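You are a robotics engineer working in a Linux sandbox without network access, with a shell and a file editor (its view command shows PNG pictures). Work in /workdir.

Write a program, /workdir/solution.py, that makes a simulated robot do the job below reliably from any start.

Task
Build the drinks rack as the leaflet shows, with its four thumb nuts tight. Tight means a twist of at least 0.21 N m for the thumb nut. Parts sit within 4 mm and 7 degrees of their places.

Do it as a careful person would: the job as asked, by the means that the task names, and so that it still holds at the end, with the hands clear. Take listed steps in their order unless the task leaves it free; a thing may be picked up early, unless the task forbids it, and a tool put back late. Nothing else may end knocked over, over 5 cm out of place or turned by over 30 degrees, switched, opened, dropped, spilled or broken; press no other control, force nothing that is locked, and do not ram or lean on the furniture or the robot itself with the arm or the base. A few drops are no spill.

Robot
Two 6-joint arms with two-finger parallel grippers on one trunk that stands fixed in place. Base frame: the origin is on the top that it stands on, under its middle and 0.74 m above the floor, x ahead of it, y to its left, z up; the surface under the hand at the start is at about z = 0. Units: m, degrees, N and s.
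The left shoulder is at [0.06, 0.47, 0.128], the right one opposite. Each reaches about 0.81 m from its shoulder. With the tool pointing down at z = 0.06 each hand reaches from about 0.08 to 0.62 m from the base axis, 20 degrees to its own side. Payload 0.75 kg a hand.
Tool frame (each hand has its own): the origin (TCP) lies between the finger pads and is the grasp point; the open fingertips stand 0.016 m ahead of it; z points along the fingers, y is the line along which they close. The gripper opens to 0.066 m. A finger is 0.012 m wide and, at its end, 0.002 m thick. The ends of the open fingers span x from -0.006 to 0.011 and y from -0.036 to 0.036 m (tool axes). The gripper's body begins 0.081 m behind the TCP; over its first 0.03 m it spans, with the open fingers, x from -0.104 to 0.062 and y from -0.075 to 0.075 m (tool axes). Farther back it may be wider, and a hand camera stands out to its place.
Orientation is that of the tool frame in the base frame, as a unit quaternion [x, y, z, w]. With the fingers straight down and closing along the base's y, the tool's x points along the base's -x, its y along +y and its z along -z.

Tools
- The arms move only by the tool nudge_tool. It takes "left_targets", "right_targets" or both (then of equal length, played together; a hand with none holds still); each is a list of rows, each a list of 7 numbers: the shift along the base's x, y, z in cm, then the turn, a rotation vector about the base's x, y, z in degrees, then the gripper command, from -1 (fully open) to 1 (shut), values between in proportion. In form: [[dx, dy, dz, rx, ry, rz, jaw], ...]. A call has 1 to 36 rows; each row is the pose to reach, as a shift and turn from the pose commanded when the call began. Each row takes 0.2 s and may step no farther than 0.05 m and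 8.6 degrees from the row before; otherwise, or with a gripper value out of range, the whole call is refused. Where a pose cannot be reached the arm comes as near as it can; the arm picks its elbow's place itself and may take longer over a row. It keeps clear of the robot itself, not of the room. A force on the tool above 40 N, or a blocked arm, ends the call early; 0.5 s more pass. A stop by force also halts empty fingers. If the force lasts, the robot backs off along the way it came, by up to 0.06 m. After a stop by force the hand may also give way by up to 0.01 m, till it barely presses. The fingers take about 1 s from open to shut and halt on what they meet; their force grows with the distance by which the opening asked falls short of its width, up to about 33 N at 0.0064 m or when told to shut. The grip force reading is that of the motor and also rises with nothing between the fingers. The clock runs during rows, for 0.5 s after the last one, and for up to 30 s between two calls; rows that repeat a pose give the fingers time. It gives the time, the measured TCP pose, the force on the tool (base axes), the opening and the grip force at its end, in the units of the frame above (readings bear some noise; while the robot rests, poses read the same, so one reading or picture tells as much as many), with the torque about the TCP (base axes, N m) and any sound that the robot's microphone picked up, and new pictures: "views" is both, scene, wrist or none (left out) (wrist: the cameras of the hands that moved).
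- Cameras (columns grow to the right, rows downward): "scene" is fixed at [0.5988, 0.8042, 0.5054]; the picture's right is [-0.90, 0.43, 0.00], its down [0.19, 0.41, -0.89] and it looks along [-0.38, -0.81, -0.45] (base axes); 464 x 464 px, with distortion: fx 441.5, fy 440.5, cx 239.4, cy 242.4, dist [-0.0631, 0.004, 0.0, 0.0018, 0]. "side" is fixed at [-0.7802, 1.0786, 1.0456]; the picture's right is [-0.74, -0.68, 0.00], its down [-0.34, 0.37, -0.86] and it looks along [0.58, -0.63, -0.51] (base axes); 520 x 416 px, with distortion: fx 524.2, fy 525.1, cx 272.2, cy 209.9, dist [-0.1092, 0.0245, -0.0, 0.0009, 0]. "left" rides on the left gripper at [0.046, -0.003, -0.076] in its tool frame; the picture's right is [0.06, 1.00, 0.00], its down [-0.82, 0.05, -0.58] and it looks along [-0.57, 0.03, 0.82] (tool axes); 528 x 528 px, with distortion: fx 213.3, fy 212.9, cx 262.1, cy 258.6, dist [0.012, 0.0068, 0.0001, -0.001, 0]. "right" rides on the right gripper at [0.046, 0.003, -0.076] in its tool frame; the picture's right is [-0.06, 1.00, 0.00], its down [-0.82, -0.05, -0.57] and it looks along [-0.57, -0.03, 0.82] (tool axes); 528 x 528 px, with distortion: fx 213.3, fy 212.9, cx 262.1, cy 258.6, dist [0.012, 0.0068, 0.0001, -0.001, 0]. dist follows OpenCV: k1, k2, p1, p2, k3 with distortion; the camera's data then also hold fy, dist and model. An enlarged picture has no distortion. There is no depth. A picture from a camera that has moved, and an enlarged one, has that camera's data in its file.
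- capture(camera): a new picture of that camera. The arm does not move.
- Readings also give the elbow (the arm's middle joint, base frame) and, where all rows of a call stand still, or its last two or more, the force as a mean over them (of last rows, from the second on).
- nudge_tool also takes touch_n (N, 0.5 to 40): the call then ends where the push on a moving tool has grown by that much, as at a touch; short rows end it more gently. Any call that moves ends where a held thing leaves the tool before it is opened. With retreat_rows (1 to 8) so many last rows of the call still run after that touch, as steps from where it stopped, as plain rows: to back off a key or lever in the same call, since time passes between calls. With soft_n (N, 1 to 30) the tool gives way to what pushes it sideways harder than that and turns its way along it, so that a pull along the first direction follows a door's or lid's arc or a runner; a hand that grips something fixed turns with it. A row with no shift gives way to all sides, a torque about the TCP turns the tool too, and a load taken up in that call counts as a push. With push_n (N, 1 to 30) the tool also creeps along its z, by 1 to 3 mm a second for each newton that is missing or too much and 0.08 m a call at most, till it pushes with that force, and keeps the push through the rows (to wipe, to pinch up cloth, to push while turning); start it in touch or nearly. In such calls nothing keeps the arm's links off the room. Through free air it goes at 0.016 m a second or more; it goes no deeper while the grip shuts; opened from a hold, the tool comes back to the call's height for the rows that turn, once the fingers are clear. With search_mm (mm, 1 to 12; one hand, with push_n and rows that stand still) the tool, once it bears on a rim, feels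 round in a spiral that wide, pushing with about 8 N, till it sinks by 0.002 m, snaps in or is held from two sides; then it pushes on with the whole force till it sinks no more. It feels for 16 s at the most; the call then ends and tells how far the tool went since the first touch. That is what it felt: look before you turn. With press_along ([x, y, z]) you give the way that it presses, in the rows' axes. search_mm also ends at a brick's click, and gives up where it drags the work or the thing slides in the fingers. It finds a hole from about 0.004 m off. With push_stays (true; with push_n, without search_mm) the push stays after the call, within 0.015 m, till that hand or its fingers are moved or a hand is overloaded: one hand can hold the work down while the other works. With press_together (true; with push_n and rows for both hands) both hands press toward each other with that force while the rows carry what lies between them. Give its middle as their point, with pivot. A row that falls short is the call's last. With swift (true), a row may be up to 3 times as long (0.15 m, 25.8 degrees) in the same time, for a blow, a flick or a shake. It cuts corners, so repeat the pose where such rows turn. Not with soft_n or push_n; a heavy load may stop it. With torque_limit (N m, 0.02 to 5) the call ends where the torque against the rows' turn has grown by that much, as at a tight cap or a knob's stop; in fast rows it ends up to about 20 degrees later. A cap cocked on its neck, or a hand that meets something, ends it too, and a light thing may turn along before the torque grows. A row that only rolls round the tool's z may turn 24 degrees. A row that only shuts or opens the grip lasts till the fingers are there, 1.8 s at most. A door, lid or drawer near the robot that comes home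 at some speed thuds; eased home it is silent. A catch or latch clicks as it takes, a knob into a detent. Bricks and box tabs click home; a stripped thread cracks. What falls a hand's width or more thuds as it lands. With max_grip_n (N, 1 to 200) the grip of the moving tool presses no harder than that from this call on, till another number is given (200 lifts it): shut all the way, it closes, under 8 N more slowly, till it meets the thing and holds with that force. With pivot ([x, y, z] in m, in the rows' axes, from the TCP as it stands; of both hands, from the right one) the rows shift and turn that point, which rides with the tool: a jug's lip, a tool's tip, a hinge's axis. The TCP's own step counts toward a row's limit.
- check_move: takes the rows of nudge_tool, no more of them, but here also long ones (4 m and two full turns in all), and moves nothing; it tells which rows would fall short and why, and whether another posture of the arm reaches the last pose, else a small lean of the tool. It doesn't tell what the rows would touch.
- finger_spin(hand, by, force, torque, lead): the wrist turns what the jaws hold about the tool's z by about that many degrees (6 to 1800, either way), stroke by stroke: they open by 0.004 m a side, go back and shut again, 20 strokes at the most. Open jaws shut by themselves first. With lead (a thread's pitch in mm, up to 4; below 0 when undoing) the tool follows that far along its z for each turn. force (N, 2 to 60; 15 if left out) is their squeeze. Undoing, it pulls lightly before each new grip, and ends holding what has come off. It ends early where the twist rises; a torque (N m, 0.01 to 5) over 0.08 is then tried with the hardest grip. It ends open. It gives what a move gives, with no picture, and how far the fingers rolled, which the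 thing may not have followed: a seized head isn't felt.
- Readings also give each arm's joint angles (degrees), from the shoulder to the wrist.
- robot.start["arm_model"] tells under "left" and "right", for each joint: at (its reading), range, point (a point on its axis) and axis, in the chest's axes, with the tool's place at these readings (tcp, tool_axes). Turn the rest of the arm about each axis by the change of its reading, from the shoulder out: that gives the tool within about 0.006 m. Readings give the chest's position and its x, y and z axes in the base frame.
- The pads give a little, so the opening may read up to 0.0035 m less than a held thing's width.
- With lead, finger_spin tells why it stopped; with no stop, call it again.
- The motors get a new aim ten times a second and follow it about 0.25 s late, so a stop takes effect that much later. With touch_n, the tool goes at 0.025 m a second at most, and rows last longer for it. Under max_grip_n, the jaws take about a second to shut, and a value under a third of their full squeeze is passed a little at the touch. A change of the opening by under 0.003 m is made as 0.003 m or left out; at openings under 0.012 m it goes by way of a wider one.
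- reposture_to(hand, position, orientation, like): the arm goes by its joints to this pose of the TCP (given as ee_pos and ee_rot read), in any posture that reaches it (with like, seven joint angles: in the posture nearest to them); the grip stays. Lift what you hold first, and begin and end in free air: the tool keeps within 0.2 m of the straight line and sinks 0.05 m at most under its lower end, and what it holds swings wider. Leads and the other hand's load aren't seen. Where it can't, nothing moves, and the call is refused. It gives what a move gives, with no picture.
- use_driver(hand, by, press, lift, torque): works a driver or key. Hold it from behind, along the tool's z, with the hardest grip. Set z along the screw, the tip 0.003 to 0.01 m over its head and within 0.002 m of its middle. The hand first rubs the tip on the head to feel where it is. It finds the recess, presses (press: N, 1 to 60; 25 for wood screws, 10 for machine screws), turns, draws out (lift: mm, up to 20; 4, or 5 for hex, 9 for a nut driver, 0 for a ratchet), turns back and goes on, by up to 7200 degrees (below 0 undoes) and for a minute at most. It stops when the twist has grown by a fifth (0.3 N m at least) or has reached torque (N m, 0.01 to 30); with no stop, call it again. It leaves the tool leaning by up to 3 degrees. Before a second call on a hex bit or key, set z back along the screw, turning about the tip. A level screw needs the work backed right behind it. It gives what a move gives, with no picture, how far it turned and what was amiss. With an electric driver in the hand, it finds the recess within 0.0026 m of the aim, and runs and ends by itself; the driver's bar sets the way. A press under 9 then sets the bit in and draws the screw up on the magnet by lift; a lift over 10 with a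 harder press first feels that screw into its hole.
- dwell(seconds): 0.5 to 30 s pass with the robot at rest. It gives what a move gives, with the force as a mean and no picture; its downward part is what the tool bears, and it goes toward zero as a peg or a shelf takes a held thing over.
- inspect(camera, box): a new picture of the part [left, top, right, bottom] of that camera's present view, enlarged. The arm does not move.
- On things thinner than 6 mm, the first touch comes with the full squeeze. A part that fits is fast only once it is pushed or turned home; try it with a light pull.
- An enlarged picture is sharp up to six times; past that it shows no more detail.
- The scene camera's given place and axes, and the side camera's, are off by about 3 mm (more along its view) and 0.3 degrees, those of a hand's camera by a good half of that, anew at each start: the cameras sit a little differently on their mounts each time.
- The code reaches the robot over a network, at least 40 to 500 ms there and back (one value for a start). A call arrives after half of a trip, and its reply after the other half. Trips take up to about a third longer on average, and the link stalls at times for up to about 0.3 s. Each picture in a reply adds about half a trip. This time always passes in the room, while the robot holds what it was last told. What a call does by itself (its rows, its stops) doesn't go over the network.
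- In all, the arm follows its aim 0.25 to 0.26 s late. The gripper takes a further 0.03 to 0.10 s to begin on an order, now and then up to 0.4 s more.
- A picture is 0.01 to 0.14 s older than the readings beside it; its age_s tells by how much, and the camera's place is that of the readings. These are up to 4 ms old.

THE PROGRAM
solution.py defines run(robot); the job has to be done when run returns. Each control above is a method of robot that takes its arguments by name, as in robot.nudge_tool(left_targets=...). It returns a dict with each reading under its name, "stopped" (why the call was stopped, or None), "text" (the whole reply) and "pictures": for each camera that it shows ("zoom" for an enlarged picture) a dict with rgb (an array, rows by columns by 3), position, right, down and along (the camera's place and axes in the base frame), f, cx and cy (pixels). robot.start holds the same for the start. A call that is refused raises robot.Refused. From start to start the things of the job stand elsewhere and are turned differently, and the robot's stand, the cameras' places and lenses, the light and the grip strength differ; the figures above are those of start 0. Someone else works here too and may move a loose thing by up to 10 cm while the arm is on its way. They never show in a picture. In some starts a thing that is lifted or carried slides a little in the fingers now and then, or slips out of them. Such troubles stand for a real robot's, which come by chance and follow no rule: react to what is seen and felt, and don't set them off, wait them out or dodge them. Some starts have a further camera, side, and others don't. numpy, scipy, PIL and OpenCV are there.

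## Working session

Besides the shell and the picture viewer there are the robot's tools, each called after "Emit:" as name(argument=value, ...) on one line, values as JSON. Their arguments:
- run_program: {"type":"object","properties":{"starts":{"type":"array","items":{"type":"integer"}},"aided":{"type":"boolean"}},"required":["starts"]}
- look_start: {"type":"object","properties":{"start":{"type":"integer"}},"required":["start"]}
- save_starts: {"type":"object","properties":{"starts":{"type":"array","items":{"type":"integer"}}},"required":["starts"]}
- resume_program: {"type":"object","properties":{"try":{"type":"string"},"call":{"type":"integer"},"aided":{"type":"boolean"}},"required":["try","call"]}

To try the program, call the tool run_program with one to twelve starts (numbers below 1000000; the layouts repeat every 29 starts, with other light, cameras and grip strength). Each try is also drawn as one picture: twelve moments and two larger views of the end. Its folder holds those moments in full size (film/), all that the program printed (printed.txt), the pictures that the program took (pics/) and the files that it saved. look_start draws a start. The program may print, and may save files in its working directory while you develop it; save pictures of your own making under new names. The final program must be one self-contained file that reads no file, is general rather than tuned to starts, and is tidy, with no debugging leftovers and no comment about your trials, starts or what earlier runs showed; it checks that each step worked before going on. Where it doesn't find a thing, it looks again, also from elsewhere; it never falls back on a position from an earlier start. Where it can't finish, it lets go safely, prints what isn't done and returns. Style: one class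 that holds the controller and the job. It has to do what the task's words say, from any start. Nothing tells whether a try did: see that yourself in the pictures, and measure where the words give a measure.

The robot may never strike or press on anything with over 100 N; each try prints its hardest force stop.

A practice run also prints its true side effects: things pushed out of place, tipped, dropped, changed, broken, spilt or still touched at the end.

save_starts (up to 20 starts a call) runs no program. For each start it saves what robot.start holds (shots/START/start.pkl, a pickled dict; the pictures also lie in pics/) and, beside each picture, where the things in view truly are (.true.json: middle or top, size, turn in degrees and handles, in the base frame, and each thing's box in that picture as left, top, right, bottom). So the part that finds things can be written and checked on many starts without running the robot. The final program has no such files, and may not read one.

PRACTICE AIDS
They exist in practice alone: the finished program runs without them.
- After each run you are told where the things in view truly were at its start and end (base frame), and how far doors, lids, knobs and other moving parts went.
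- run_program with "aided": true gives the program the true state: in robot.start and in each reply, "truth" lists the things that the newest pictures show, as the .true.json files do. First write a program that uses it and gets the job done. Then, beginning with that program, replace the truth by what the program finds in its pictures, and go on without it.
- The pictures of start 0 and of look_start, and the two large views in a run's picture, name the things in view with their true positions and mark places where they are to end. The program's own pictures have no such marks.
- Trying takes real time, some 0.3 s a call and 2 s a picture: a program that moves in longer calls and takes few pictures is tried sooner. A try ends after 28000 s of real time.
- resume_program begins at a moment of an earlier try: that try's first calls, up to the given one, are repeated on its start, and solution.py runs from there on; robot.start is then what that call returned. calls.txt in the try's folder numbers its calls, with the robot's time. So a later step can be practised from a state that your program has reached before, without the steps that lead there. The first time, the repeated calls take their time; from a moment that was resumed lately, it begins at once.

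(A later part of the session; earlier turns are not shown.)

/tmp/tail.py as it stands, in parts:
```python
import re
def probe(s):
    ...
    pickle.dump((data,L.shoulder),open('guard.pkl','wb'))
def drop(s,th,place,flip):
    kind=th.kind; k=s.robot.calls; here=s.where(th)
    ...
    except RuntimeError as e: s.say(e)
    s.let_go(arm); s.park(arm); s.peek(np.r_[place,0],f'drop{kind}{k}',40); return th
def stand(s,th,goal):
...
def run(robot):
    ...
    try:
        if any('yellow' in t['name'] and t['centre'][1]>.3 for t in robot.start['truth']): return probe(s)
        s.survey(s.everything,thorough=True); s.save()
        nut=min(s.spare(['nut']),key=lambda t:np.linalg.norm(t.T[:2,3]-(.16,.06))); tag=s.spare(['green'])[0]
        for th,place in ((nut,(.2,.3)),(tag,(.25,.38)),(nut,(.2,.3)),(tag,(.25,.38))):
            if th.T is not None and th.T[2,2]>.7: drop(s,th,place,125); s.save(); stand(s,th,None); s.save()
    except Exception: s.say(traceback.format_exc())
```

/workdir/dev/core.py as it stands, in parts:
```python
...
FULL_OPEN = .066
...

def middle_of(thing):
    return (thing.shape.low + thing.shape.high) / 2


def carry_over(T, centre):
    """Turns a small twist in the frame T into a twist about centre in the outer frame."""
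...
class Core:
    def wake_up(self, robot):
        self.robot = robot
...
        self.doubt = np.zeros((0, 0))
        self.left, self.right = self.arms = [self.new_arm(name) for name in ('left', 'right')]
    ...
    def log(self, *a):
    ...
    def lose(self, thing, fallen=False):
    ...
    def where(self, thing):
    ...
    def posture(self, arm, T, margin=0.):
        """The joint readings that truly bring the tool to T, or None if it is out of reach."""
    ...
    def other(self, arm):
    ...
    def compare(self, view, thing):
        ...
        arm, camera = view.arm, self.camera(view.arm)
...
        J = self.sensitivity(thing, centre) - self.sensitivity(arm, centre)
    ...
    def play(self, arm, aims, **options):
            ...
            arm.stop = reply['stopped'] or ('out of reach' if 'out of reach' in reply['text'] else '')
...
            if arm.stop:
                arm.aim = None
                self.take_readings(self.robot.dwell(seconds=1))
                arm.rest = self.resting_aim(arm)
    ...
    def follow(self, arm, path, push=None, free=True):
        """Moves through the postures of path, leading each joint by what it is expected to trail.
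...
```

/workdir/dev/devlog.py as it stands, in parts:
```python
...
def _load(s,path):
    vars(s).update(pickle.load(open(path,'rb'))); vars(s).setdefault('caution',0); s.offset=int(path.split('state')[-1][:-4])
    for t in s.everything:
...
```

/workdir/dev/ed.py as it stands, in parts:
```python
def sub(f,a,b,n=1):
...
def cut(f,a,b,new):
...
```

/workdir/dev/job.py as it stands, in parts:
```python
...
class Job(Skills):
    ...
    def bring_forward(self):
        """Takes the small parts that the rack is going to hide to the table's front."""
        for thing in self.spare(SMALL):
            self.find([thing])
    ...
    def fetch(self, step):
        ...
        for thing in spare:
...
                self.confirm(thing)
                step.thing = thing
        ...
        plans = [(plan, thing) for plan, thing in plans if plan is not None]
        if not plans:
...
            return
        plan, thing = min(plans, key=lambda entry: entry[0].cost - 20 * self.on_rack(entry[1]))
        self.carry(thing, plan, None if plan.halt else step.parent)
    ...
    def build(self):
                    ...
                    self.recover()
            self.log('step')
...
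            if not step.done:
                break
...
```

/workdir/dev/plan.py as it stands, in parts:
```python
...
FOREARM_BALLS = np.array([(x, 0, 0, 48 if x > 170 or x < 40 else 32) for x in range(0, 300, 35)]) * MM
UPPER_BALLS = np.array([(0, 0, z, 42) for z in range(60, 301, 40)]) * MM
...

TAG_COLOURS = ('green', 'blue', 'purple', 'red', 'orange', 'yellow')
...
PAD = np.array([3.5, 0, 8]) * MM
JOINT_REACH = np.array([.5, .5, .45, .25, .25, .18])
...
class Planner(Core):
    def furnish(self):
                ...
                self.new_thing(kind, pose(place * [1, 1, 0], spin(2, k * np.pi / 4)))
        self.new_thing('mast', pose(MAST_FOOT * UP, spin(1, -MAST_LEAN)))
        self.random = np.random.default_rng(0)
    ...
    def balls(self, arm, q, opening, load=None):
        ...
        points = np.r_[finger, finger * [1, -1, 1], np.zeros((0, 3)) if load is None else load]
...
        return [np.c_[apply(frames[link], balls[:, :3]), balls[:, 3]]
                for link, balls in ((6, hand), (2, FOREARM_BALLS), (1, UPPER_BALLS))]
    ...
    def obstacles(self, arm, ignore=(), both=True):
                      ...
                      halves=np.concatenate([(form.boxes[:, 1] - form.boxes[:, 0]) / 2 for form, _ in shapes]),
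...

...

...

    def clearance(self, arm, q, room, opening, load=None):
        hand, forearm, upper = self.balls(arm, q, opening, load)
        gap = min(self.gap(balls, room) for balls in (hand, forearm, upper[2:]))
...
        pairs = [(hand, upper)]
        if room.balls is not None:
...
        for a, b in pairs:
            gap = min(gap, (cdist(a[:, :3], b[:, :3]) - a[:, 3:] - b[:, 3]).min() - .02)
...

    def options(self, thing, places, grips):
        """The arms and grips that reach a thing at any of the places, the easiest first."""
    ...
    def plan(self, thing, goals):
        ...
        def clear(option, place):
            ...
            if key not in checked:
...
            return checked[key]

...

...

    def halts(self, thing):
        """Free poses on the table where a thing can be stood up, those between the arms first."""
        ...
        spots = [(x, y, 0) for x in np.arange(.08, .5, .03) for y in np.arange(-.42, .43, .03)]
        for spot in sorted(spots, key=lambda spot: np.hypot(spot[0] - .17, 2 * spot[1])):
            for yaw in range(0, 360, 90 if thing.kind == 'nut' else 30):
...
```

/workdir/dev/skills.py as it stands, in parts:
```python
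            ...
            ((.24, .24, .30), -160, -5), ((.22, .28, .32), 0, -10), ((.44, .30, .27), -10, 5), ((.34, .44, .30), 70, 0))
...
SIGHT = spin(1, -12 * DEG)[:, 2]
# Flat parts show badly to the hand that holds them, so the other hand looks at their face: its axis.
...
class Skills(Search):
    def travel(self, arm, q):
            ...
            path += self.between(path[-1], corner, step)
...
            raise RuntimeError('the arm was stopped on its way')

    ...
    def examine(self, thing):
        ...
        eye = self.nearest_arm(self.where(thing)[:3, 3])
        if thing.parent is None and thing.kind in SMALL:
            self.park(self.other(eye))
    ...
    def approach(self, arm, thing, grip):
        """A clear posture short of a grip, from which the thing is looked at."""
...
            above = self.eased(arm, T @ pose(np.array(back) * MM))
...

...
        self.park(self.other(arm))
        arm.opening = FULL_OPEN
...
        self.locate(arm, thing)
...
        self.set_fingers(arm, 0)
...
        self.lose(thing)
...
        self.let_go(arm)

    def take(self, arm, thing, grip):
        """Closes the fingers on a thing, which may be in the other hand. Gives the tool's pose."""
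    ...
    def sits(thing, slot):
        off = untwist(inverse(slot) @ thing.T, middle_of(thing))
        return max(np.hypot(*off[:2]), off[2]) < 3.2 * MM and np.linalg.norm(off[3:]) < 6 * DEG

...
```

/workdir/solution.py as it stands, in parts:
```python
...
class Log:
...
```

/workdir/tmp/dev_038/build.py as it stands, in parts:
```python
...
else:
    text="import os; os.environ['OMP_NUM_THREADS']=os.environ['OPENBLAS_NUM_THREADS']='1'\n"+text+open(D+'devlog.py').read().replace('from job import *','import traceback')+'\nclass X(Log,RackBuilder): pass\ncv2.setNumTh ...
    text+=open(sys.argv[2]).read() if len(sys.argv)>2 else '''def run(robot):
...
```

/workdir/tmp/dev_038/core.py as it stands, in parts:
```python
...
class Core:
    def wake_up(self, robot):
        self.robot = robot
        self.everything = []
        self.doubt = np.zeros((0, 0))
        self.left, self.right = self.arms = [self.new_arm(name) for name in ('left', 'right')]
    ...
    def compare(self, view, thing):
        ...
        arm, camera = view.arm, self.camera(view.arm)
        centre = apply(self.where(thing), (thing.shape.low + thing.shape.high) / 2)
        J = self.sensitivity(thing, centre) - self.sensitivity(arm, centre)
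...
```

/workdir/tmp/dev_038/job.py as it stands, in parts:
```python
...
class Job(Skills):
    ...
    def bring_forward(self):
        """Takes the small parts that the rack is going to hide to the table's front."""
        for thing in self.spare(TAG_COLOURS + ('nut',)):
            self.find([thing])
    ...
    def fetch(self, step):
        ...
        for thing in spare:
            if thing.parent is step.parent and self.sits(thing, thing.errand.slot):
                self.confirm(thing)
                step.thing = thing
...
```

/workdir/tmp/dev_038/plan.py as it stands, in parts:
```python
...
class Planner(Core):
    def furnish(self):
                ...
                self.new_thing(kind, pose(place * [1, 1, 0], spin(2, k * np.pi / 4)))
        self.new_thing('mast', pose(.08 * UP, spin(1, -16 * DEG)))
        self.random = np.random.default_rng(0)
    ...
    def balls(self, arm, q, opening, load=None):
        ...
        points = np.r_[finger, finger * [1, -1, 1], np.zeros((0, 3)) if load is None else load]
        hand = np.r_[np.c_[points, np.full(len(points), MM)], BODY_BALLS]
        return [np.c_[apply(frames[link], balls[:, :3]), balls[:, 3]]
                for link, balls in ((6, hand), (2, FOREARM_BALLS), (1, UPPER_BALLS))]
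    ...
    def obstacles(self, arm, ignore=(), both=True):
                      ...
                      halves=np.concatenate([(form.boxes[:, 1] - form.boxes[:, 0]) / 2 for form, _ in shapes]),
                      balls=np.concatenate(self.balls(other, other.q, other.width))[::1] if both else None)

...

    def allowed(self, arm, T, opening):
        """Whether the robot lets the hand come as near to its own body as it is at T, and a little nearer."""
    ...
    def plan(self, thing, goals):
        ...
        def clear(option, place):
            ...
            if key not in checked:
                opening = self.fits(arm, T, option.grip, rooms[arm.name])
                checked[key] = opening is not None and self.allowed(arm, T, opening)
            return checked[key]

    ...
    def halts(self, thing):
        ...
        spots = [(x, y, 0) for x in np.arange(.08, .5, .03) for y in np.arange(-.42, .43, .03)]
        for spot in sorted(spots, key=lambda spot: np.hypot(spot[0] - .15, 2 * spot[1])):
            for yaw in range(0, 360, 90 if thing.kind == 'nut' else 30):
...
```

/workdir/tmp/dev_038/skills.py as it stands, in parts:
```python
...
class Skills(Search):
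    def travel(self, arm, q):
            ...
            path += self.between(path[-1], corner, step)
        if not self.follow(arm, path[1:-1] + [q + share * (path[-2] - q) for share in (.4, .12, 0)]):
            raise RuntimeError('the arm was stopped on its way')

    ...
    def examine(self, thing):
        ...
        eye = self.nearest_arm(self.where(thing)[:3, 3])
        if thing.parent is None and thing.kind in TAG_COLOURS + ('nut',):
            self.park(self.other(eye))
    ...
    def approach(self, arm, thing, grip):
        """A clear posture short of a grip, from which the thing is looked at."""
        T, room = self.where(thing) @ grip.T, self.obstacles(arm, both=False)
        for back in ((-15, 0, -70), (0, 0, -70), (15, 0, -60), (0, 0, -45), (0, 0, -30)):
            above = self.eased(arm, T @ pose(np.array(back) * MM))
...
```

```bash
cd /workdir/dev; cp -r /workdir/dev /workdir/tmp/dev_038; cat > /tmp/e3.py <<'E'
from ed import *
# --- planner: guard zone instead of check_move
sub('plan.py','''        hand = np.r_[np.c_[points, np.full(len(points), MM)], BODY_BALLS]
''','''        hand = np.r_[BODY_BALLS, np.c_[points, np.full(len(points), MM)]]
''')
sub('plan.py','''                      balls=np.concatenate(self.balls(other, other.q, other.width))[::1] if both else None)''',
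'''                      balls=np.concatenate(self.balls(other, other.q, other.width)) if both else None, guarded=True)''')
sub('plan.py','''    def clearance(self, arm, q, room, opening, load=None):
        hand, forearm, upper = self.balls(arm, q, opening, load)
        gap = min(self.gap(balls, room) for balls in (hand, forearm, upper[2:]))
        pairs = [(hand, upper)]
        if room.balls is not None:
            pairs.append((np.r_[hand[::3], hand[-len(BODY_BALLS):], forearm, upper], room.balls[::2]))
''','''    def guard_gap(self, arm, hand):
        """How far a hand's balls are outside the zones round the pedestal and the mast that the robot keeps it out of."""
        x, y, z, radius = hand[:len(BODY_BALLS) + 2 * len(FINGER_POINTS)].T
        pedestal = np.hypot(x - arm.shoulder[0], y - arm.shoulder[1]) - np.interp(z, *PEDESTAL_ZONE)
        mast = np.hypot(x - np.minimum((MAST_FOOT - z) * np.tan(MAST_LEAN), 0), y) - np.interp(z, *MAST_ZONE)
        return (np.minimum(pedestal, mast) - radius).min() - self.caution

    def clearance(self, arm, q, room, opening, load=None):
        hand, forearm, upper = self.balls(arm, q, opening, load)
        gap = min(self.gap(balls, room) for balls in (hand, forearm, upper[2:]))
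        if room.guarded:
            gap = min(gap, self.guard_gap(arm, hand))
        pairs = [(hand, upper)]
        if room.balls is not None:
            pairs.append((np.r_[hand[:len(BODY_BALLS)], hand[len(BODY_BALLS)::3], forearm, upper], room.balls[::2]))
''')
sub('plan.py','''UPPER_BALLS = np.array([(0, 0, z, 42) for z in range(60, 301, 40)]) * MM
''','''UPPER_BALLS = np.array([(0, 0, z, 42) for z in range(60, 301, 40)]) * MM
# The robot keeps its hands off its own body: heights, and the radii of the barred zones there.
PEDESTAL_ZONE, MAST_ZONE = ((.09, .11, .18, .22), (.116, .06, .06, 0)), ((.045, .11), (.063, .03))
MAST_FOOT, MAST_LEAN = .08, 16 * DEG
''')
sub('plan.py',"pose(.08 * UP, spin(1, -16 * DEG))","pose(MAST_FOOT * UP, spin(1, -MAST_LEAN))")
cut('plan.py','    def allowed(','    def options(','')
sub('plan.py','''                opening = self.fits(arm, T, option.grip, rooms[arm.name])
                checked[key] = opening is not None and self.allowed(arm, T, opening)
''','''                checked[key] = self.fits(arm, T, option.grip, rooms[arm.name]) is not None
''')
sub('plan.py',"np.hypot(spot[0] - .15, 2 * spot[1])","np.hypot(spot[0] - .17, 2 * spot[1])")
sub('plan.py','''    def halts(self, thing):''','''    def pinch(self, thing):
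        """A leaning pinch, however it is turned, with which to drag a part away from the robot's body, or None."""
        pad = apply(self.where(thing), middle_of(thing))
        outward = min(((pad - body)[:2] for body in (self.left.shoulder, self.right.shoulder, UP)), key=np.linalg.norm)
        choices = []
        for arm, skew, tilt in product(self.arms, (0, 20, -20, 40, -40), (-38, 38, -25, 25)):
            bearing = np.arctan2(outward[1], outward[0]) + skew * DEG
            axes, way = pointing(bearing + np.pi * (tilt > 0), tilt * DEG), .055 * spin(2, bearing)[:, 0]
            T = pose((*pad[:2], max(pad[2], pad_height(tilt) + 3 * MM)) - axes @ PAD, axes)
            postures = [self.posture(arm, P, 2 * DEG) for P in (T, pose(way) @ T, pose(way) @ T @ pose((0, 0, -.06)))]
            room = self.obstacles(arm, [thing], both=False)
            room.guarded = False
            if all(q is not None and self.clearance(arm, q, room, FULL_OPEN - .01) > 0 for q in postures):
                choices.append(Record(arm=arm, way=way, grip=Record(T=inverse(self.where(thing)) @ T),
                                      gap=self.guard_gap(arm, self.balls(arm, postures[0], 0)[0]) - abs(skew) * 1e-4))
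        return max(choices, key=lambda choice: choice.gap, default=None) if np.linalg.norm(outward) < .18 else None

    def halts(self, thing):''')
sub('search.py','''def middle_of(thing):
    return (thing.shape.low + thing.shape.high) / 2


''','')
sub('core.py','''def carry_over(T, centre):''','''def middle_of(thing):
    return (thing.shape.low + thing.shape.high) / 2


def carry_over(T, centre):''')
sub('core.py',"centre = apply(self.where(thing), (thing.shape.low + thing.shape.high) / 2)","centre = apply(self.where(thing), middle_of(thing))")
sub('core.py','''        self.everything = []
''','''        self.everything, self.caution = [], 0
''')
sub('core.py','''            if arm.stop:
                arm.aim = None
''','''            if "robot's body" in reply['text']:
                self.caution = min(self.caution + 3 * MM, 15 * MM)
            if arm.stop:
                arm.aim = None
''')
sub('skills.py','''        if not self.follow(arm, path[1:-1] + [q + share * (path[-2] - q) for share in (.4, .12, 0)]):
            raise''','''        if (not self.follow(arm, path[1:-1] + [q + share * (path[-2] - q) for share in (.4, .12, 0)])
                and np.linalg.norm((q - arm.q) * JOINT_REACH) > .025):
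            raise''')
cut('skills.py','''        T, room = self.where(thing) @ grip.T, self.obstacles(arm, both=False)
        for back in''','    def take(','''        T, room, best = self.where(thing) @ grip.T, self.obstacles(arm, both=False), (-np.inf, None)
        for back in STAND_OFFS:
            above = self.eased(arm, T @ pose(np.array(back) * MM))
            if above is not None and best[0] < 4 * MM:
                q = self.posture(arm, above)
                best = max(best, (self.clearance(arm, q, room, FULL_OPEN), q), key=lambda entry: entry[0])
        return best[1]

    def draw_out(self, thing):
        """Drags a small part from beside the robot's body to where it can be gripped."""
        pinch = self.pinch(thing) if thing.kind in SMALL else None
        if pinch is None:
            raise RuntimeError(f'the {thing.kind} is out of reach')
        arm = pinch.arm
        self.log('PINCH', thing.kind, arm.name, pinch.way, pinch.gap)
        self.park(self.other(arm))
        arm.opening = FULL_OPEN
        self.travel(arm, self.approach(arm, thing, pinch.grip))
        self.locate(arm, thing)
        T, arm.opening = self.where(thing) @ pinch.grip.T, FULL_OPEN - .01
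        for back in (.03, .01, 0):
            self.glide(arm, T @ pose((0, 0, -back)), free=False)
        self.set_fingers(arm, 0)
        self.log('  pinched', arm.width, self.miss(arm, T, PAD) * U)
        thing.T = pose(pinch.way) @ thing.T
        self.lose(thing)
        self.glide(arm, pose(pinch.way) @ self.where(arm), .004, free=False)
        arm.opening = FULL_OPEN - .01
        self.let_go(arm)

''')
sub('skills.py','''SIGHT = ''','''# Where (mm, in its own axes) the tool may stand before a grip, in the order of liking.
STAND_OFFS = ((-15, 0, -70), (0, 0, -70), (15, 0, -60), (0, 0, -45), (0, 0, -30), (0, 25, -70), (0, -25, -70),
              (-35, 0, -70), (35, 0, -70), (0, 0, -110))
SIGHT = ''')
sub('plan.py',"PAD = np.array","SMALL = TAG_COLOURS + ('nut',)\nPAD = np.array")
sub('skills.py',"thing.kind in TAG_COLOURS + ('nut',):","thing.kind in SMALL:")
sub('job.py',"self.spare(TAG_COLOURS + ('nut',))","self.spare(SMALL)")
sub('job.py','''        if not plans:
            raise RuntimeError(f'the {step.kind} is out of reach')
''','''        if not plans:
            self.draw_out(spare[self.random.integers(len(spare))])
            return
''')
sub('job.py','''            if thing.parent is step.parent and self.sits(thing, thing.errand.slot):
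''','''            if thing.parent is step.parent and any(self.sits(thing, inverse(self.where(step.parent)) @ goal)
                                                   for goal in self.goals(step)):
''')
sub('job.py','''            self.log('step')
''','''            self.log('step')
            self.caution = 0
''')
sub('devlog.py',"s.offset=int(","vars(s).setdefault('caution',0); s.offset=int(")
E
python3 /tmp/e3.py 2>&1 || (cp /tmp/e3.py e_.py; python3 e_.py; rm e_.py); cat reach.py; cat fake.py
```

```text
"""Offline: can every tag be planned, approached and routed in each layout?"""
import os; os.environ['OMP_NUM_THREADS']='1'
import sys,time,pickle,fake
from devlog import *
class Rb:
    Refused=KeyError
    def __init__(s,k): s.start=pickle.load(open(f'/workdir/shots/{k}/start.pkl','rb'))
def world(k):
    s=Job(Rb(k)); tr=fake.truth(k); sg=[t for t in tr if 'sign' in t['name']][0]['centre']
    s.base.T=pose([sg[0]-.045,sg[1]+.325,0]); s.tray.T=pose([sg[0],sg[1],0]); s.leaflet.T=s.base.T@pose((.185,0,0),spin(1,30*DEG))
    for t in tr:
        c=np.array(t['centre'])*[1,1,0]
        if 'tag' in t['name']: get(s,t['name'].split()[0]).T=pose(c,spin(2,(t['yaw']+90)*DEG))
        if 'deck' in t['name']: s.deck.T=pose(c,spin(2,(t['yaw']+90)*DEG))
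    for a in s.arms: a.q=parked(s,a); a.width=FULL_OPEN
    return s
def parked(s,a): return s.posture(a,pose(a.shoulder+(.24,-.03*np.sign(a.shoulder[1]),.19),pointing(0,0)))
def get(s,kind): return next(t for t in s.everything if t.kind==kind and not any(t is st.thing for st in s.steps))
def attempt(s,st,th):
    out=''
    for leg in range(3):
        p=s.plan(th,s.goals(st))
        if p is None: return out+' NONE'
        out+=f' {p.arm.name[0]}{p.grip.tilt}/{p.cost:.0f}'+('h' if p.halt else '')
        q=s.approach(p.arm,th,p.grip)
        if q is None or s.route(p.arm,q) is None: out+='!ROUTE'
        if not p.halt: return out
        th.T=p.place
    return out+' LOOP'
if __name__=='__main__':
  for k in map(int,sys.argv[1:]):
    s=world(k); t0=time.time(); o=[]
    for st in s.steps:
        th=get(s,st.kind)
        if st.kind in TAG_COLOURS:
            at=th.T[:2,3].round(2); r=attempt(s,st,th)
            if 'h' in r or r.isupper() or '!' in r or 'NONE' in r: o.append(f'{st.kind}{at}{r}')
        th.T,th.parent,st.thing=st.slot,st.parent,th
    print(k,f'{time.time()-t0:.0f}s',' | '.join(o),flush=True)
"""Offline stand-in: a layout from the saved truth, with an ideal robot."""
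import pickle,json,glob
from plan import *
class R: pass
def truth(start):
    T={}
    for f in glob.glob(f'/workdir/shots/{start}/pics/*.true.json'):
        d=json.load(open(f)); d=d if isinstance(d,list) else d.get('things',d.get('truth'))
        for t in d: T[(t['name'],tuple(np.round(t['centre'],2)))]=t
    return list(T.values())
def populate(s,tr,sd=4):
    sg=[t for t in tr if 'sign' in t['name']][0]['centre']
    s.base=s.new_thing('base',pose([sg[0]-.045,sg[1]+.325,0]),doubts(sd,.1,.03,1))
    s.tray=s.new_thing('tray',pose([sg[0],sg[1],0]),doubts(sd,.1,.03,1))
    s.leaflet=s.new_thing('leaflet',s.base.T@pose((.185,0,0),spin(1,30*DEG)),doubts(5,.5,.5,1))
    for k,P in(('divider',TRAY_DIVIDERS),('post',TRAY_POSTS),('sign',[(0,0)])):
        for p in P: s.new_thing(k,pose(np.r_[p,8]*MM),doubts(.5,.1,.3,.5),s.tray)
    for t in tr:
        c=np.array(t['centre'])*[1,1,0]
        if 'tag' in t['name']: s.new_thing(t['name'].split()[0],pose(c,spin(2,(t['yaw']+90)*DEG)),doubts(sd,.1,.1,3))
        if 'deck' in t['name']: s.deck=s.new_thing('deck',pose(c,spin(2,(t['yaw']+90)*DEG)),doubts(sd,.1,.1,2))
        if 'nut' in t['name']: s.new_thing('nut',pose(c),doubts(sd,.1,.1,1))
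```

```bash
cd /workdir/dev; python3 - <<'E'
from ed import *
sub('skills.py',"""        return max(np.hypot(*off[:2]), off[2]) < 3.2 * MM and np.linalg.norm(off[3:]) < 6 * DEG""","""        return (max(np.hypot(*off[:2]), off[2]) < 3.2 * MM
                and np.linalg.norm(off[3:5] if thing.kind == 'nut' else off[3:]) < 6 * DEG)""")
cut('reach.py',"def attempt(","if __name__",'''def attempt(s,st,th):
    out=''
    for leg in range(4):
        p=s.plan(th,s.goals(st))
        if p is None:
            c=s.pinch(th)
            if c is None: return out+' NONE'
            q=s.approach(c.arm,th,c.grip); out+=f' PINCH{c.gap*1000:.0f}'+('!ROUTE' if q is None or s.route(c.arm,q) is None else ''); th.T=pose(c.way)@th.T; continue
        t=p.take; out+=f' {t.arm.name[0]}{t.grip.tilt}/{p.cost:.0f}'+('h' if p.halt else '')
        q=s.approach(t.arm,th,t.grip)
        if q is None or s.route(t.arm,q) is None: out+='!ROUTE'
        elif s.clearance(t.arm,q,s.obstacles(t.arm,both=False),FULL_OPEN)<.002: out+='!APPR'
        if not p.halt: return out
        th.T=p.place
    return out+' LOOP'
''')
sub('reach.py',"if 'h' in r or r.isupper() or '!' in r or 'NONE' in r:","if '!' in r or 'N' in r or 'LOOP' in r or r.count('h')>1:")
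E
(python3 reach.py $(seq 0 14) > /tmp/r1.txt 2>&1 &  python3 reach.py $(seq 15 28) > /tmp/r2.txt 2>&1; wait); cat /tmp/r1.txt /tmp/r2.txt
```

```text
0 1s 
1 0s 
2 0s yellow[0.48 0.01] NONE
3 1s 
4 1s 
5 1s red[ 0.13 -0.37] PINCH-2 r30/2
6 2s yellow[0.06 0.35] PINCH-9 l0/6h r0/0
7 1s 
8 1s 
9 1s orange[0.48 0.06] NONE
10 0s 
11 1s 
12 0s 
13 1s 
14 1s 
15 1s 
16 0s red[0.48 0.06] NONE | yellow[ 0.48 -0.09] NONE
17 0s 
18 1s yellow[0.48 0.04] NONE
19 1s 
20 1s 
21 1s 
22 1s red[0.43 0.09] NONE
23 1s 
24 0s 
25 1s 
26 1s 
27 1s 
28 1s 
```

```bash
cd /workdir/dev; python3 - <<'E'
from ed import *
cut('/tmp/tail.py','import re','def drop(','''def probe(s,kind):
    st=[t for t in s.steps if t.kind=='green'][0]; st.kind=kind
    for _ in range(6):
        if st.done: break
        try: s.carry_out(st)
        except s.troubles as e: s.say('TROUBLE',e); s.recover()
''')
sub('/tmp/tail.py',"""        if any('yellow' in t['name'] and t['centre'][1]>.3 for t in robot.start['truth']): return probe(s)
        s.survey(s.everything,thorough=True); s.save()
""","""        s.survey(s.everything,thorough=True); s.save()
        for t in s.spare(TAG_COLOURS):
            if np.hypot(t.T[0,3]-.06,abs(t.T[1,3])-.47)<.135: return probe(s,t.kind)
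""")
sub('/tmp/tail.py',"    s.let_go(arm); s.park(arm); s.peek","    with suppress(RuntimeError): s.let_go(arm)\n    s.park(arm); s.peek")
E
python3 build.py debug /tmp/tail.py; python3 -c "import ast;ast.parse(open('../solution.py').read())"
```

```text
(no output)
```

Emit:
run_program(starts=[16,6,5], aided=true)

```text
start 16: the program ran to its end; ended at 245 s after 138 calls; force stops 0; side effects: none; picture: runs/039_start16/film.png
truly, at the start (base frame, m): upper deck middle [0.369, 0.243, 0.015], turned 2.0 degrees; rack post middle [0.495, -0.303, 0.091], turned -90.0 degrees; bay divider middle [0.295, -0.312, 0.033], turned -90.0 degrees; rack post middle [0.495, -0.361, 0.091], turned -90.0 degrees; bay divider middle [0.295, -0.364, 0.033], turned -90.0 degrees; rack post middle [0.495, -0.419, 0.091], turned -90.0 degrees; bay divider middle [0.295, -0.416, 0.033], turned -90.0 degrees; rack post middle [0.495, -0.477, 0.091], turned -90.0 degrees; bay divider middle [0.295, -0.468, 0.033], turned -90.0 degrees; red bay tag middle [0.476, 0.065, 0.015], turned -175.0 degrees; orange bay tag middle [0.132, 0.155, 0.015], turned 176.0 degrees; yellow bay tag middle [0.476, -0.09, 0.015], turned -25.0 degrees; green bay tag middle [0.254, 0.401, 0.015], turned 76.0 degrees; blue bay tag middle [0.142, -0.091, 0.015], turned -96.0 degrees; purple bay tag middle [0.17, -0.348, 0.015], turned 49.0 degrees; drinks sign middle [0.405, -0.39, 0.038], turned -90.0 degrees
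truly, at the end (base frame, m): upper deck middle [0.369, 0.243, 0.015], turned 2.0 degrees; rack post middle [0.495, -0.303, 0.091], turned -90.0 degrees; bay divider middle [0.295, -0.312, 0.033], turned -90.0 degrees; rack post middle [0.495, -0.361, 0.091], turned -90.0 degrees; bay divider middle [0.295, -0.364, 0.033], turned -90.0 degrees; rack post middle [0.495, -0.419, 0.091], turned -90.0 degrees; bay divider middle [0.295, -0.416, 0.033], turned -90.0 degrees; rack post middle [0.495, -0.477, 0.091], turned -90.0 degrees; bay divider middle [0.295, -0.468, 0.033], turned -90.0 degrees; red bay tag middle [0.476, 0.065, 0.015], turned -175.0 degrees; orange bay tag middle [0.132, 0.155, 0.015], turned 176.0 degrees; yellow bay tag middle [0.476, -0.09, 0.015], turned -25.0 degrees; green bay tag middle [0.143, 0.001, 0.015], turned 0.0 degrees; blue bay tag middle [0.142, -0.091, 0.015], turned -96.0 degrees; purple bay tag middle [0.17, -0.348, 0.015], turned 49.0 degrees; drinks sign middle [0.405, -0.39, 0.038], turned -90.0 degrees

start 6: the program ran to its end; ended at 182 s after 95 calls; force stops 0; side effects: none; picture: runs/039_start6/film.png
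truly, at the start (base frame, m): upper deck middle [0.394, 0.258, 0.015], turned 5.0 degrees; rack post middle [0.445, -0.303, 0.091], turned -90.0 degrees; bay divider middle [0.245, -0.312, 0.033], turned -90.0 degrees; rack post middle [0.445, -0.361, 0.091], turned -90.0 degrees; bay divider middle [0.245, -0.364, 0.033], turned -90.0 degrees; rack post middle [0.445, -0.419, 0.091], turned -90.0 degrees; bay divider middle [0.245, -0.416, 0.033], turned -90.0 degrees; rack post middle [0.445, -0.477, 0.091], turned -90.0 degrees; bay divider middle [0.245, -0.468, 0.033], turned -90.0 degrees; red bay tag middle [0.174, 0.041, 0.015], turned -33.0 degrees; orange bay tag middle [0.023, -0.262, 0.015], turned -31.0 degrees; yellow bay tag middle [0.055, 0.353, 0.015], turned -31.0 degrees; green bay tag middle [0.124, -0.106, 0.015], turned 133.0 degrees; blue bay tag middle [0.182, -0.232, 0.015], turned -138.0 degrees; purple bay tag middle [0.201, -0.08, 0.015], turned 58.0 degrees; drinks sign middle [0.355, -0.39, 0.038], turned -90.0 degrees
truly, at the end (base frame, m): upper deck middle [0.394, 0.258, 0.015], turned 5.0 degrees; rack post middle [0.445, -0.303, 0.091], turned -90.0 degrees; bay divider middle [0.245, -0.312, 0.033], turned -90.0 degrees; rack post middle [0.445, -0.361, 0.091], turned -90.0 degrees; bay divider middle [0.245, -0.364, 0.033], turned -90.0 degrees; rack post middle [0.445, -0.419, 0.091], turned -90.0 degrees; bay divider middle [0.245, -0.416, 0.033], turned -90.0 degrees; rack post middle [0.445, -0.477, 0.091], turned -90.0 degrees; bay divider middle [0.245, -0.468, 0.033], turned -90.0 degrees; red bay tag middle [0.174, 0.041, 0.015], turned -33.0 degrees; orange bay tag middle [0.023, -0.262, 0.015], turned -31.0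 degrees; yellow bay tag middle [0.247, 0.021, 0.033], turned 90.0 degrees; green bay tag middle [0.124, -0.106, 0.015], turned 133.0 degrees; blue bay tag middle [0.182, -0.232, 0.015], turned -138.0 degrees; purple bay tag middle [0.201, -0.08, 0.015], turned 58.0 degrees; drinks sign middle [0.355, -0.39, 0.038], turned -90.0 degrees

start 5: the program ran to its end; ended at 168 s after 103 calls; force stops 0; side effects: none; picture: runs/039_start5/film.png
truly, at the start (base frame, m): upper deck middle [0.343, 0.265, 0.015], turned -3.0 degrees; rack post middle [0.495, -0.253, 0.091], turned -90.0 degrees; bay divider middle [0.295, -0.262, 0.033], turned -90.0 degrees; rack post middle [0.495, -0.311, 0.091], turned -90.0 degrees; bay divider middle [0.295, -0.314, 0.033], turned -90.0 degrees; rack post middle [0.495, -0.369, 0.091], turned -90.0 degrees; bay divider middle [0.295, -0.366, 0.033], turned -90.0 degrees; rack post middle [0.495, -0.427, 0.091], turned -90.0 degrees; bay divider middle [0.295, -0.418, 0.033], turned -90.0 degrees; red bay tag middle [0.13, -0.367, 0.015], turned 141.0 degrees; orange bay tag middle [0.129, -0.119, 0.015], turned -174.0 degrees; yellow bay tag middle [0.182, -0.012, 0.015], turned -79.0 degrees; green bay tag middle [0.495, 0.018, 0.015], turned 72.0 degrees; blue bay tag middle [0.203, -0.066, 0.015], turned -97.0 degrees; purple bay tag middle [0.471, -0.049, 0.015], turned -130.0 degrees; drinks sign middle [0.405, -0.34, 0.038], turned -90.0 degrees
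truly, at the end (base frame, m): upper deck middle [0.343, 0.265, 0.015], turned -3.0 degrees; rack post middle [0.495, -0.253, 0.091], turned -90.0 degrees; bay divider middle [0.295, -0.262, 0.033], turned -90.0 degrees; rack post middle [0.495, -0.311, 0.091], turned -90.0 degrees; bay divider middle [0.295, -0.314, 0.033], turned -90.0 degrees; rack post middle [0.495, -0.369, 0.091], turned -90.0 degrees; bay divider middle [0.295, -0.366, 0.033], turned -90.0 degrees; rack post middle [0.495, -0.427, 0.091], turned -90.0 degrees; bay divider middle [0.295, -0.418, 0.033], turned -90.0 degrees; red bay tag middle [0.297, 0.071, 0.033], turned 90.0 degrees; orange bay tag middle [0.129, -0.119, 0.015], turned -174.0 degrees; yellow bay tag middle [0.182, -0.012, 0.015], turned -79.0 degrees; green bay tag middle [0.495, 0.018, 0.015], turned 72.0 degrees; blue bay tag middle [0.203, -0.066, 0.015], turned -97.0 degrees; purple bay tag middle [0.471, -0.049, 0.015], turned -130.0 degrees; drinks sign middle [0.405, -0.34, 0.038], turned -90.0 degrees
```

```bash
cd /workdir; ls runs/039_start16 | head -80; wc runs/039_start16/out.txt; wc -l dev/*.py; cat /tmp/tail.py
```

```text
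calls.txt
dropgreen67.png
dropnut40.png
film
film.png
fit001.jpg
fit002.jpg
fit003.jpg
fit004.jpg
fit005.jpg
fit006.jpg
fit007.jpg
fit008.jpg
fit009.jpg
fit010.jpg
fit011.jpg
fit012.jpg
fit013.jpg
fit014.jpg
fit015.jpg
fit016.jpg
fit017.jpg
fit018.jpg
fit019.jpg
fit020.jpg
fit021.jpg
fit022.jpg
fit023.jpg
fit024.jpg
fit025.jpg
fit026.jpg
fit027.jpg
fit028.jpg
fit029.jpg
fit030.jpg
fit031.jpg
fit032.jpg
fit033.jpg
fit034.jpg
fit035.jpg
fit036.jpg
fit037.jpg
fit038.jpg
fit039.jpg
fit040.jpg
fit041.jpg
fit042.jpg
fit043.jpg
fit044.jpg
fit045.jpg
fit046.jpg
fit047.jpg
fit048.jpg
fit049.jpg
out.txt
pics
printed.txt
solution.py
state133.pkl
state40.pkl
state61.pkl
state67.pkl
state86.pkl
state_green_132.png
state_green_93.png
state_nut_66.png
  285  3896 22485 runs/039_start16/out.txt
    21 dev/arm.py
    26 dev/build.py
    19 dev/cal1.py
    14 dev/cal2.py
    19 dev/cal3.py
    45 dev/cal4.py
     9 dev/cal5.py
    37 dev/cm.py
   347 dev/core.py
    76 dev/devlog.py
     4 dev/ed.py
    28 dev/explib.py
    18 dev/eyes.py
    22 dev/fake.py
    17 dev/fr.py
    43 dev/geo.py
     7 dev/geo2.py
     7 dev/geo3.py
   122 dev/geom.py
   153 dev/job.py
    18 dev/kin.py
    33 dev/models.py
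    15 dev/montage.py
    18 dev/nuts.py
    19 dev/ov.py
   392 dev/plan.py
    43 dev/reach.py
    18 dev/replay.py
    32 dev/rs.py
    25 dev/rs2.py
   252 dev/search.py
   106 dev/shapes.py
   182 dev/sight.py
    76 dev/sim.py
   474 dev/skills.py
    15 dev/slides.py
    18 dev/t1.py
    43 dev/t_.py
    13 dev/tab.py
    15 dev/tile.py
    26 dev/tp.py
   148 dev/vis.py
  3015 total
def probe(s,kind):
    st=[t for t in s.steps if t.kind=='green'][0]; st.kind=kind
    for _ in range(6):
        if st.done: break
        try: s.carry_out(st)
        except s.troubles as e: s.say('TROUBLE',e); s.recover()
def drop(s,th,place,flip):
    kind=th.kind; k=s.robot.calls; here=s.where(th)
    os_=[o for o in s.options(th,[here],s.grips[kind]) if o.grip.tilt>=20 and o.grip.width<.03 and s.fits(o.arm,here@o.grip.T,o.grip,s.obstacles(o.arm,[th],both=False))]
    o=max(os_,key=lambda o:o.grip.tilt-o.cost); arm=o.arm; s.park(s.other(arm)); th.errand=Record(arm=arm,parent=None,slot=here)
    s.pick(arm,th,o.grip); room=s.obstacles(arm); best=[]
    for yaw,yaw2,z,flip in product(range(0,360,20),range(0,360,30),(.04,.06,.09,.12,.16),(140,125,110,95,80)):
        P=pose((*place,z),spin(2,yaw*DEG)@spin(0,flip*DEG)@spin(2,yaw2*DEG)); q=s.posture(arm,P@o.grip.T,3*DEG)
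        if q is not None and s.clearance(arm,q,room,.06,s.load(arm))>.015: best.append((z*30+awkwardness(q)*.2-flip/10,(z,flip),q))
    best.sort(key=lambda b:b[0]); s.say('DROP',kind,len(best),best[0][1]); s.travel(arm,best[0][2])
    arm.opening=.066
    try: s.set_fingers(arm,.066)
    except RuntimeError as e: s.say(e)
    with suppress(RuntimeError): s.let_go(arm)
    s.park(arm); s.peek(np.r_[place,0],f'drop{kind}{k}',40); return th
def stand(s,th,goal):
    for k in range(6):
        try:
            s.find([th]); s.say('STATE',th.T[:3,3]*1000,th.T[:3,2]); s.peek(th.T[:3,3],f'state_{th.kind}_{s.robot.calls}')
            if th.T[2,2]>.7: return
            t0=time.process_time(); plan=s.plan(th,[]); s.say('plan time',time.process_time()-t0,plan is not None)
            s.carry(th,plan,None)
        except s.troubles as e: s.say('TROUBLE',e); s.recover()
def run(robot):
    s=X(Spy(robot))
    try:
        s.survey(s.everything,thorough=True); s.save()
        for t in s.spare(TAG_COLOURS):
            if np.hypot(t.T[0,3]-.06,abs(t.T[1,3])-.47)<.135: return probe(s,t.kind)
        nut=min(s.spare(['nut']),key=lambda t:np.linalg.norm(t.T[:2,3]-(.16,.06))); tag=s.spare(['green'])[0]
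        for th,place in ((nut,(.2,.3)),(tag,(.25,.38)),(nut,(.2,.3)),(tag,(.25,.38))):
            if th.T is not None and th.T[2,2]>.7: drop(s,th,place,125); s.save(); stand(s,th,None); s.save()
    except Exception: s.say(traceback.format_exc())
```

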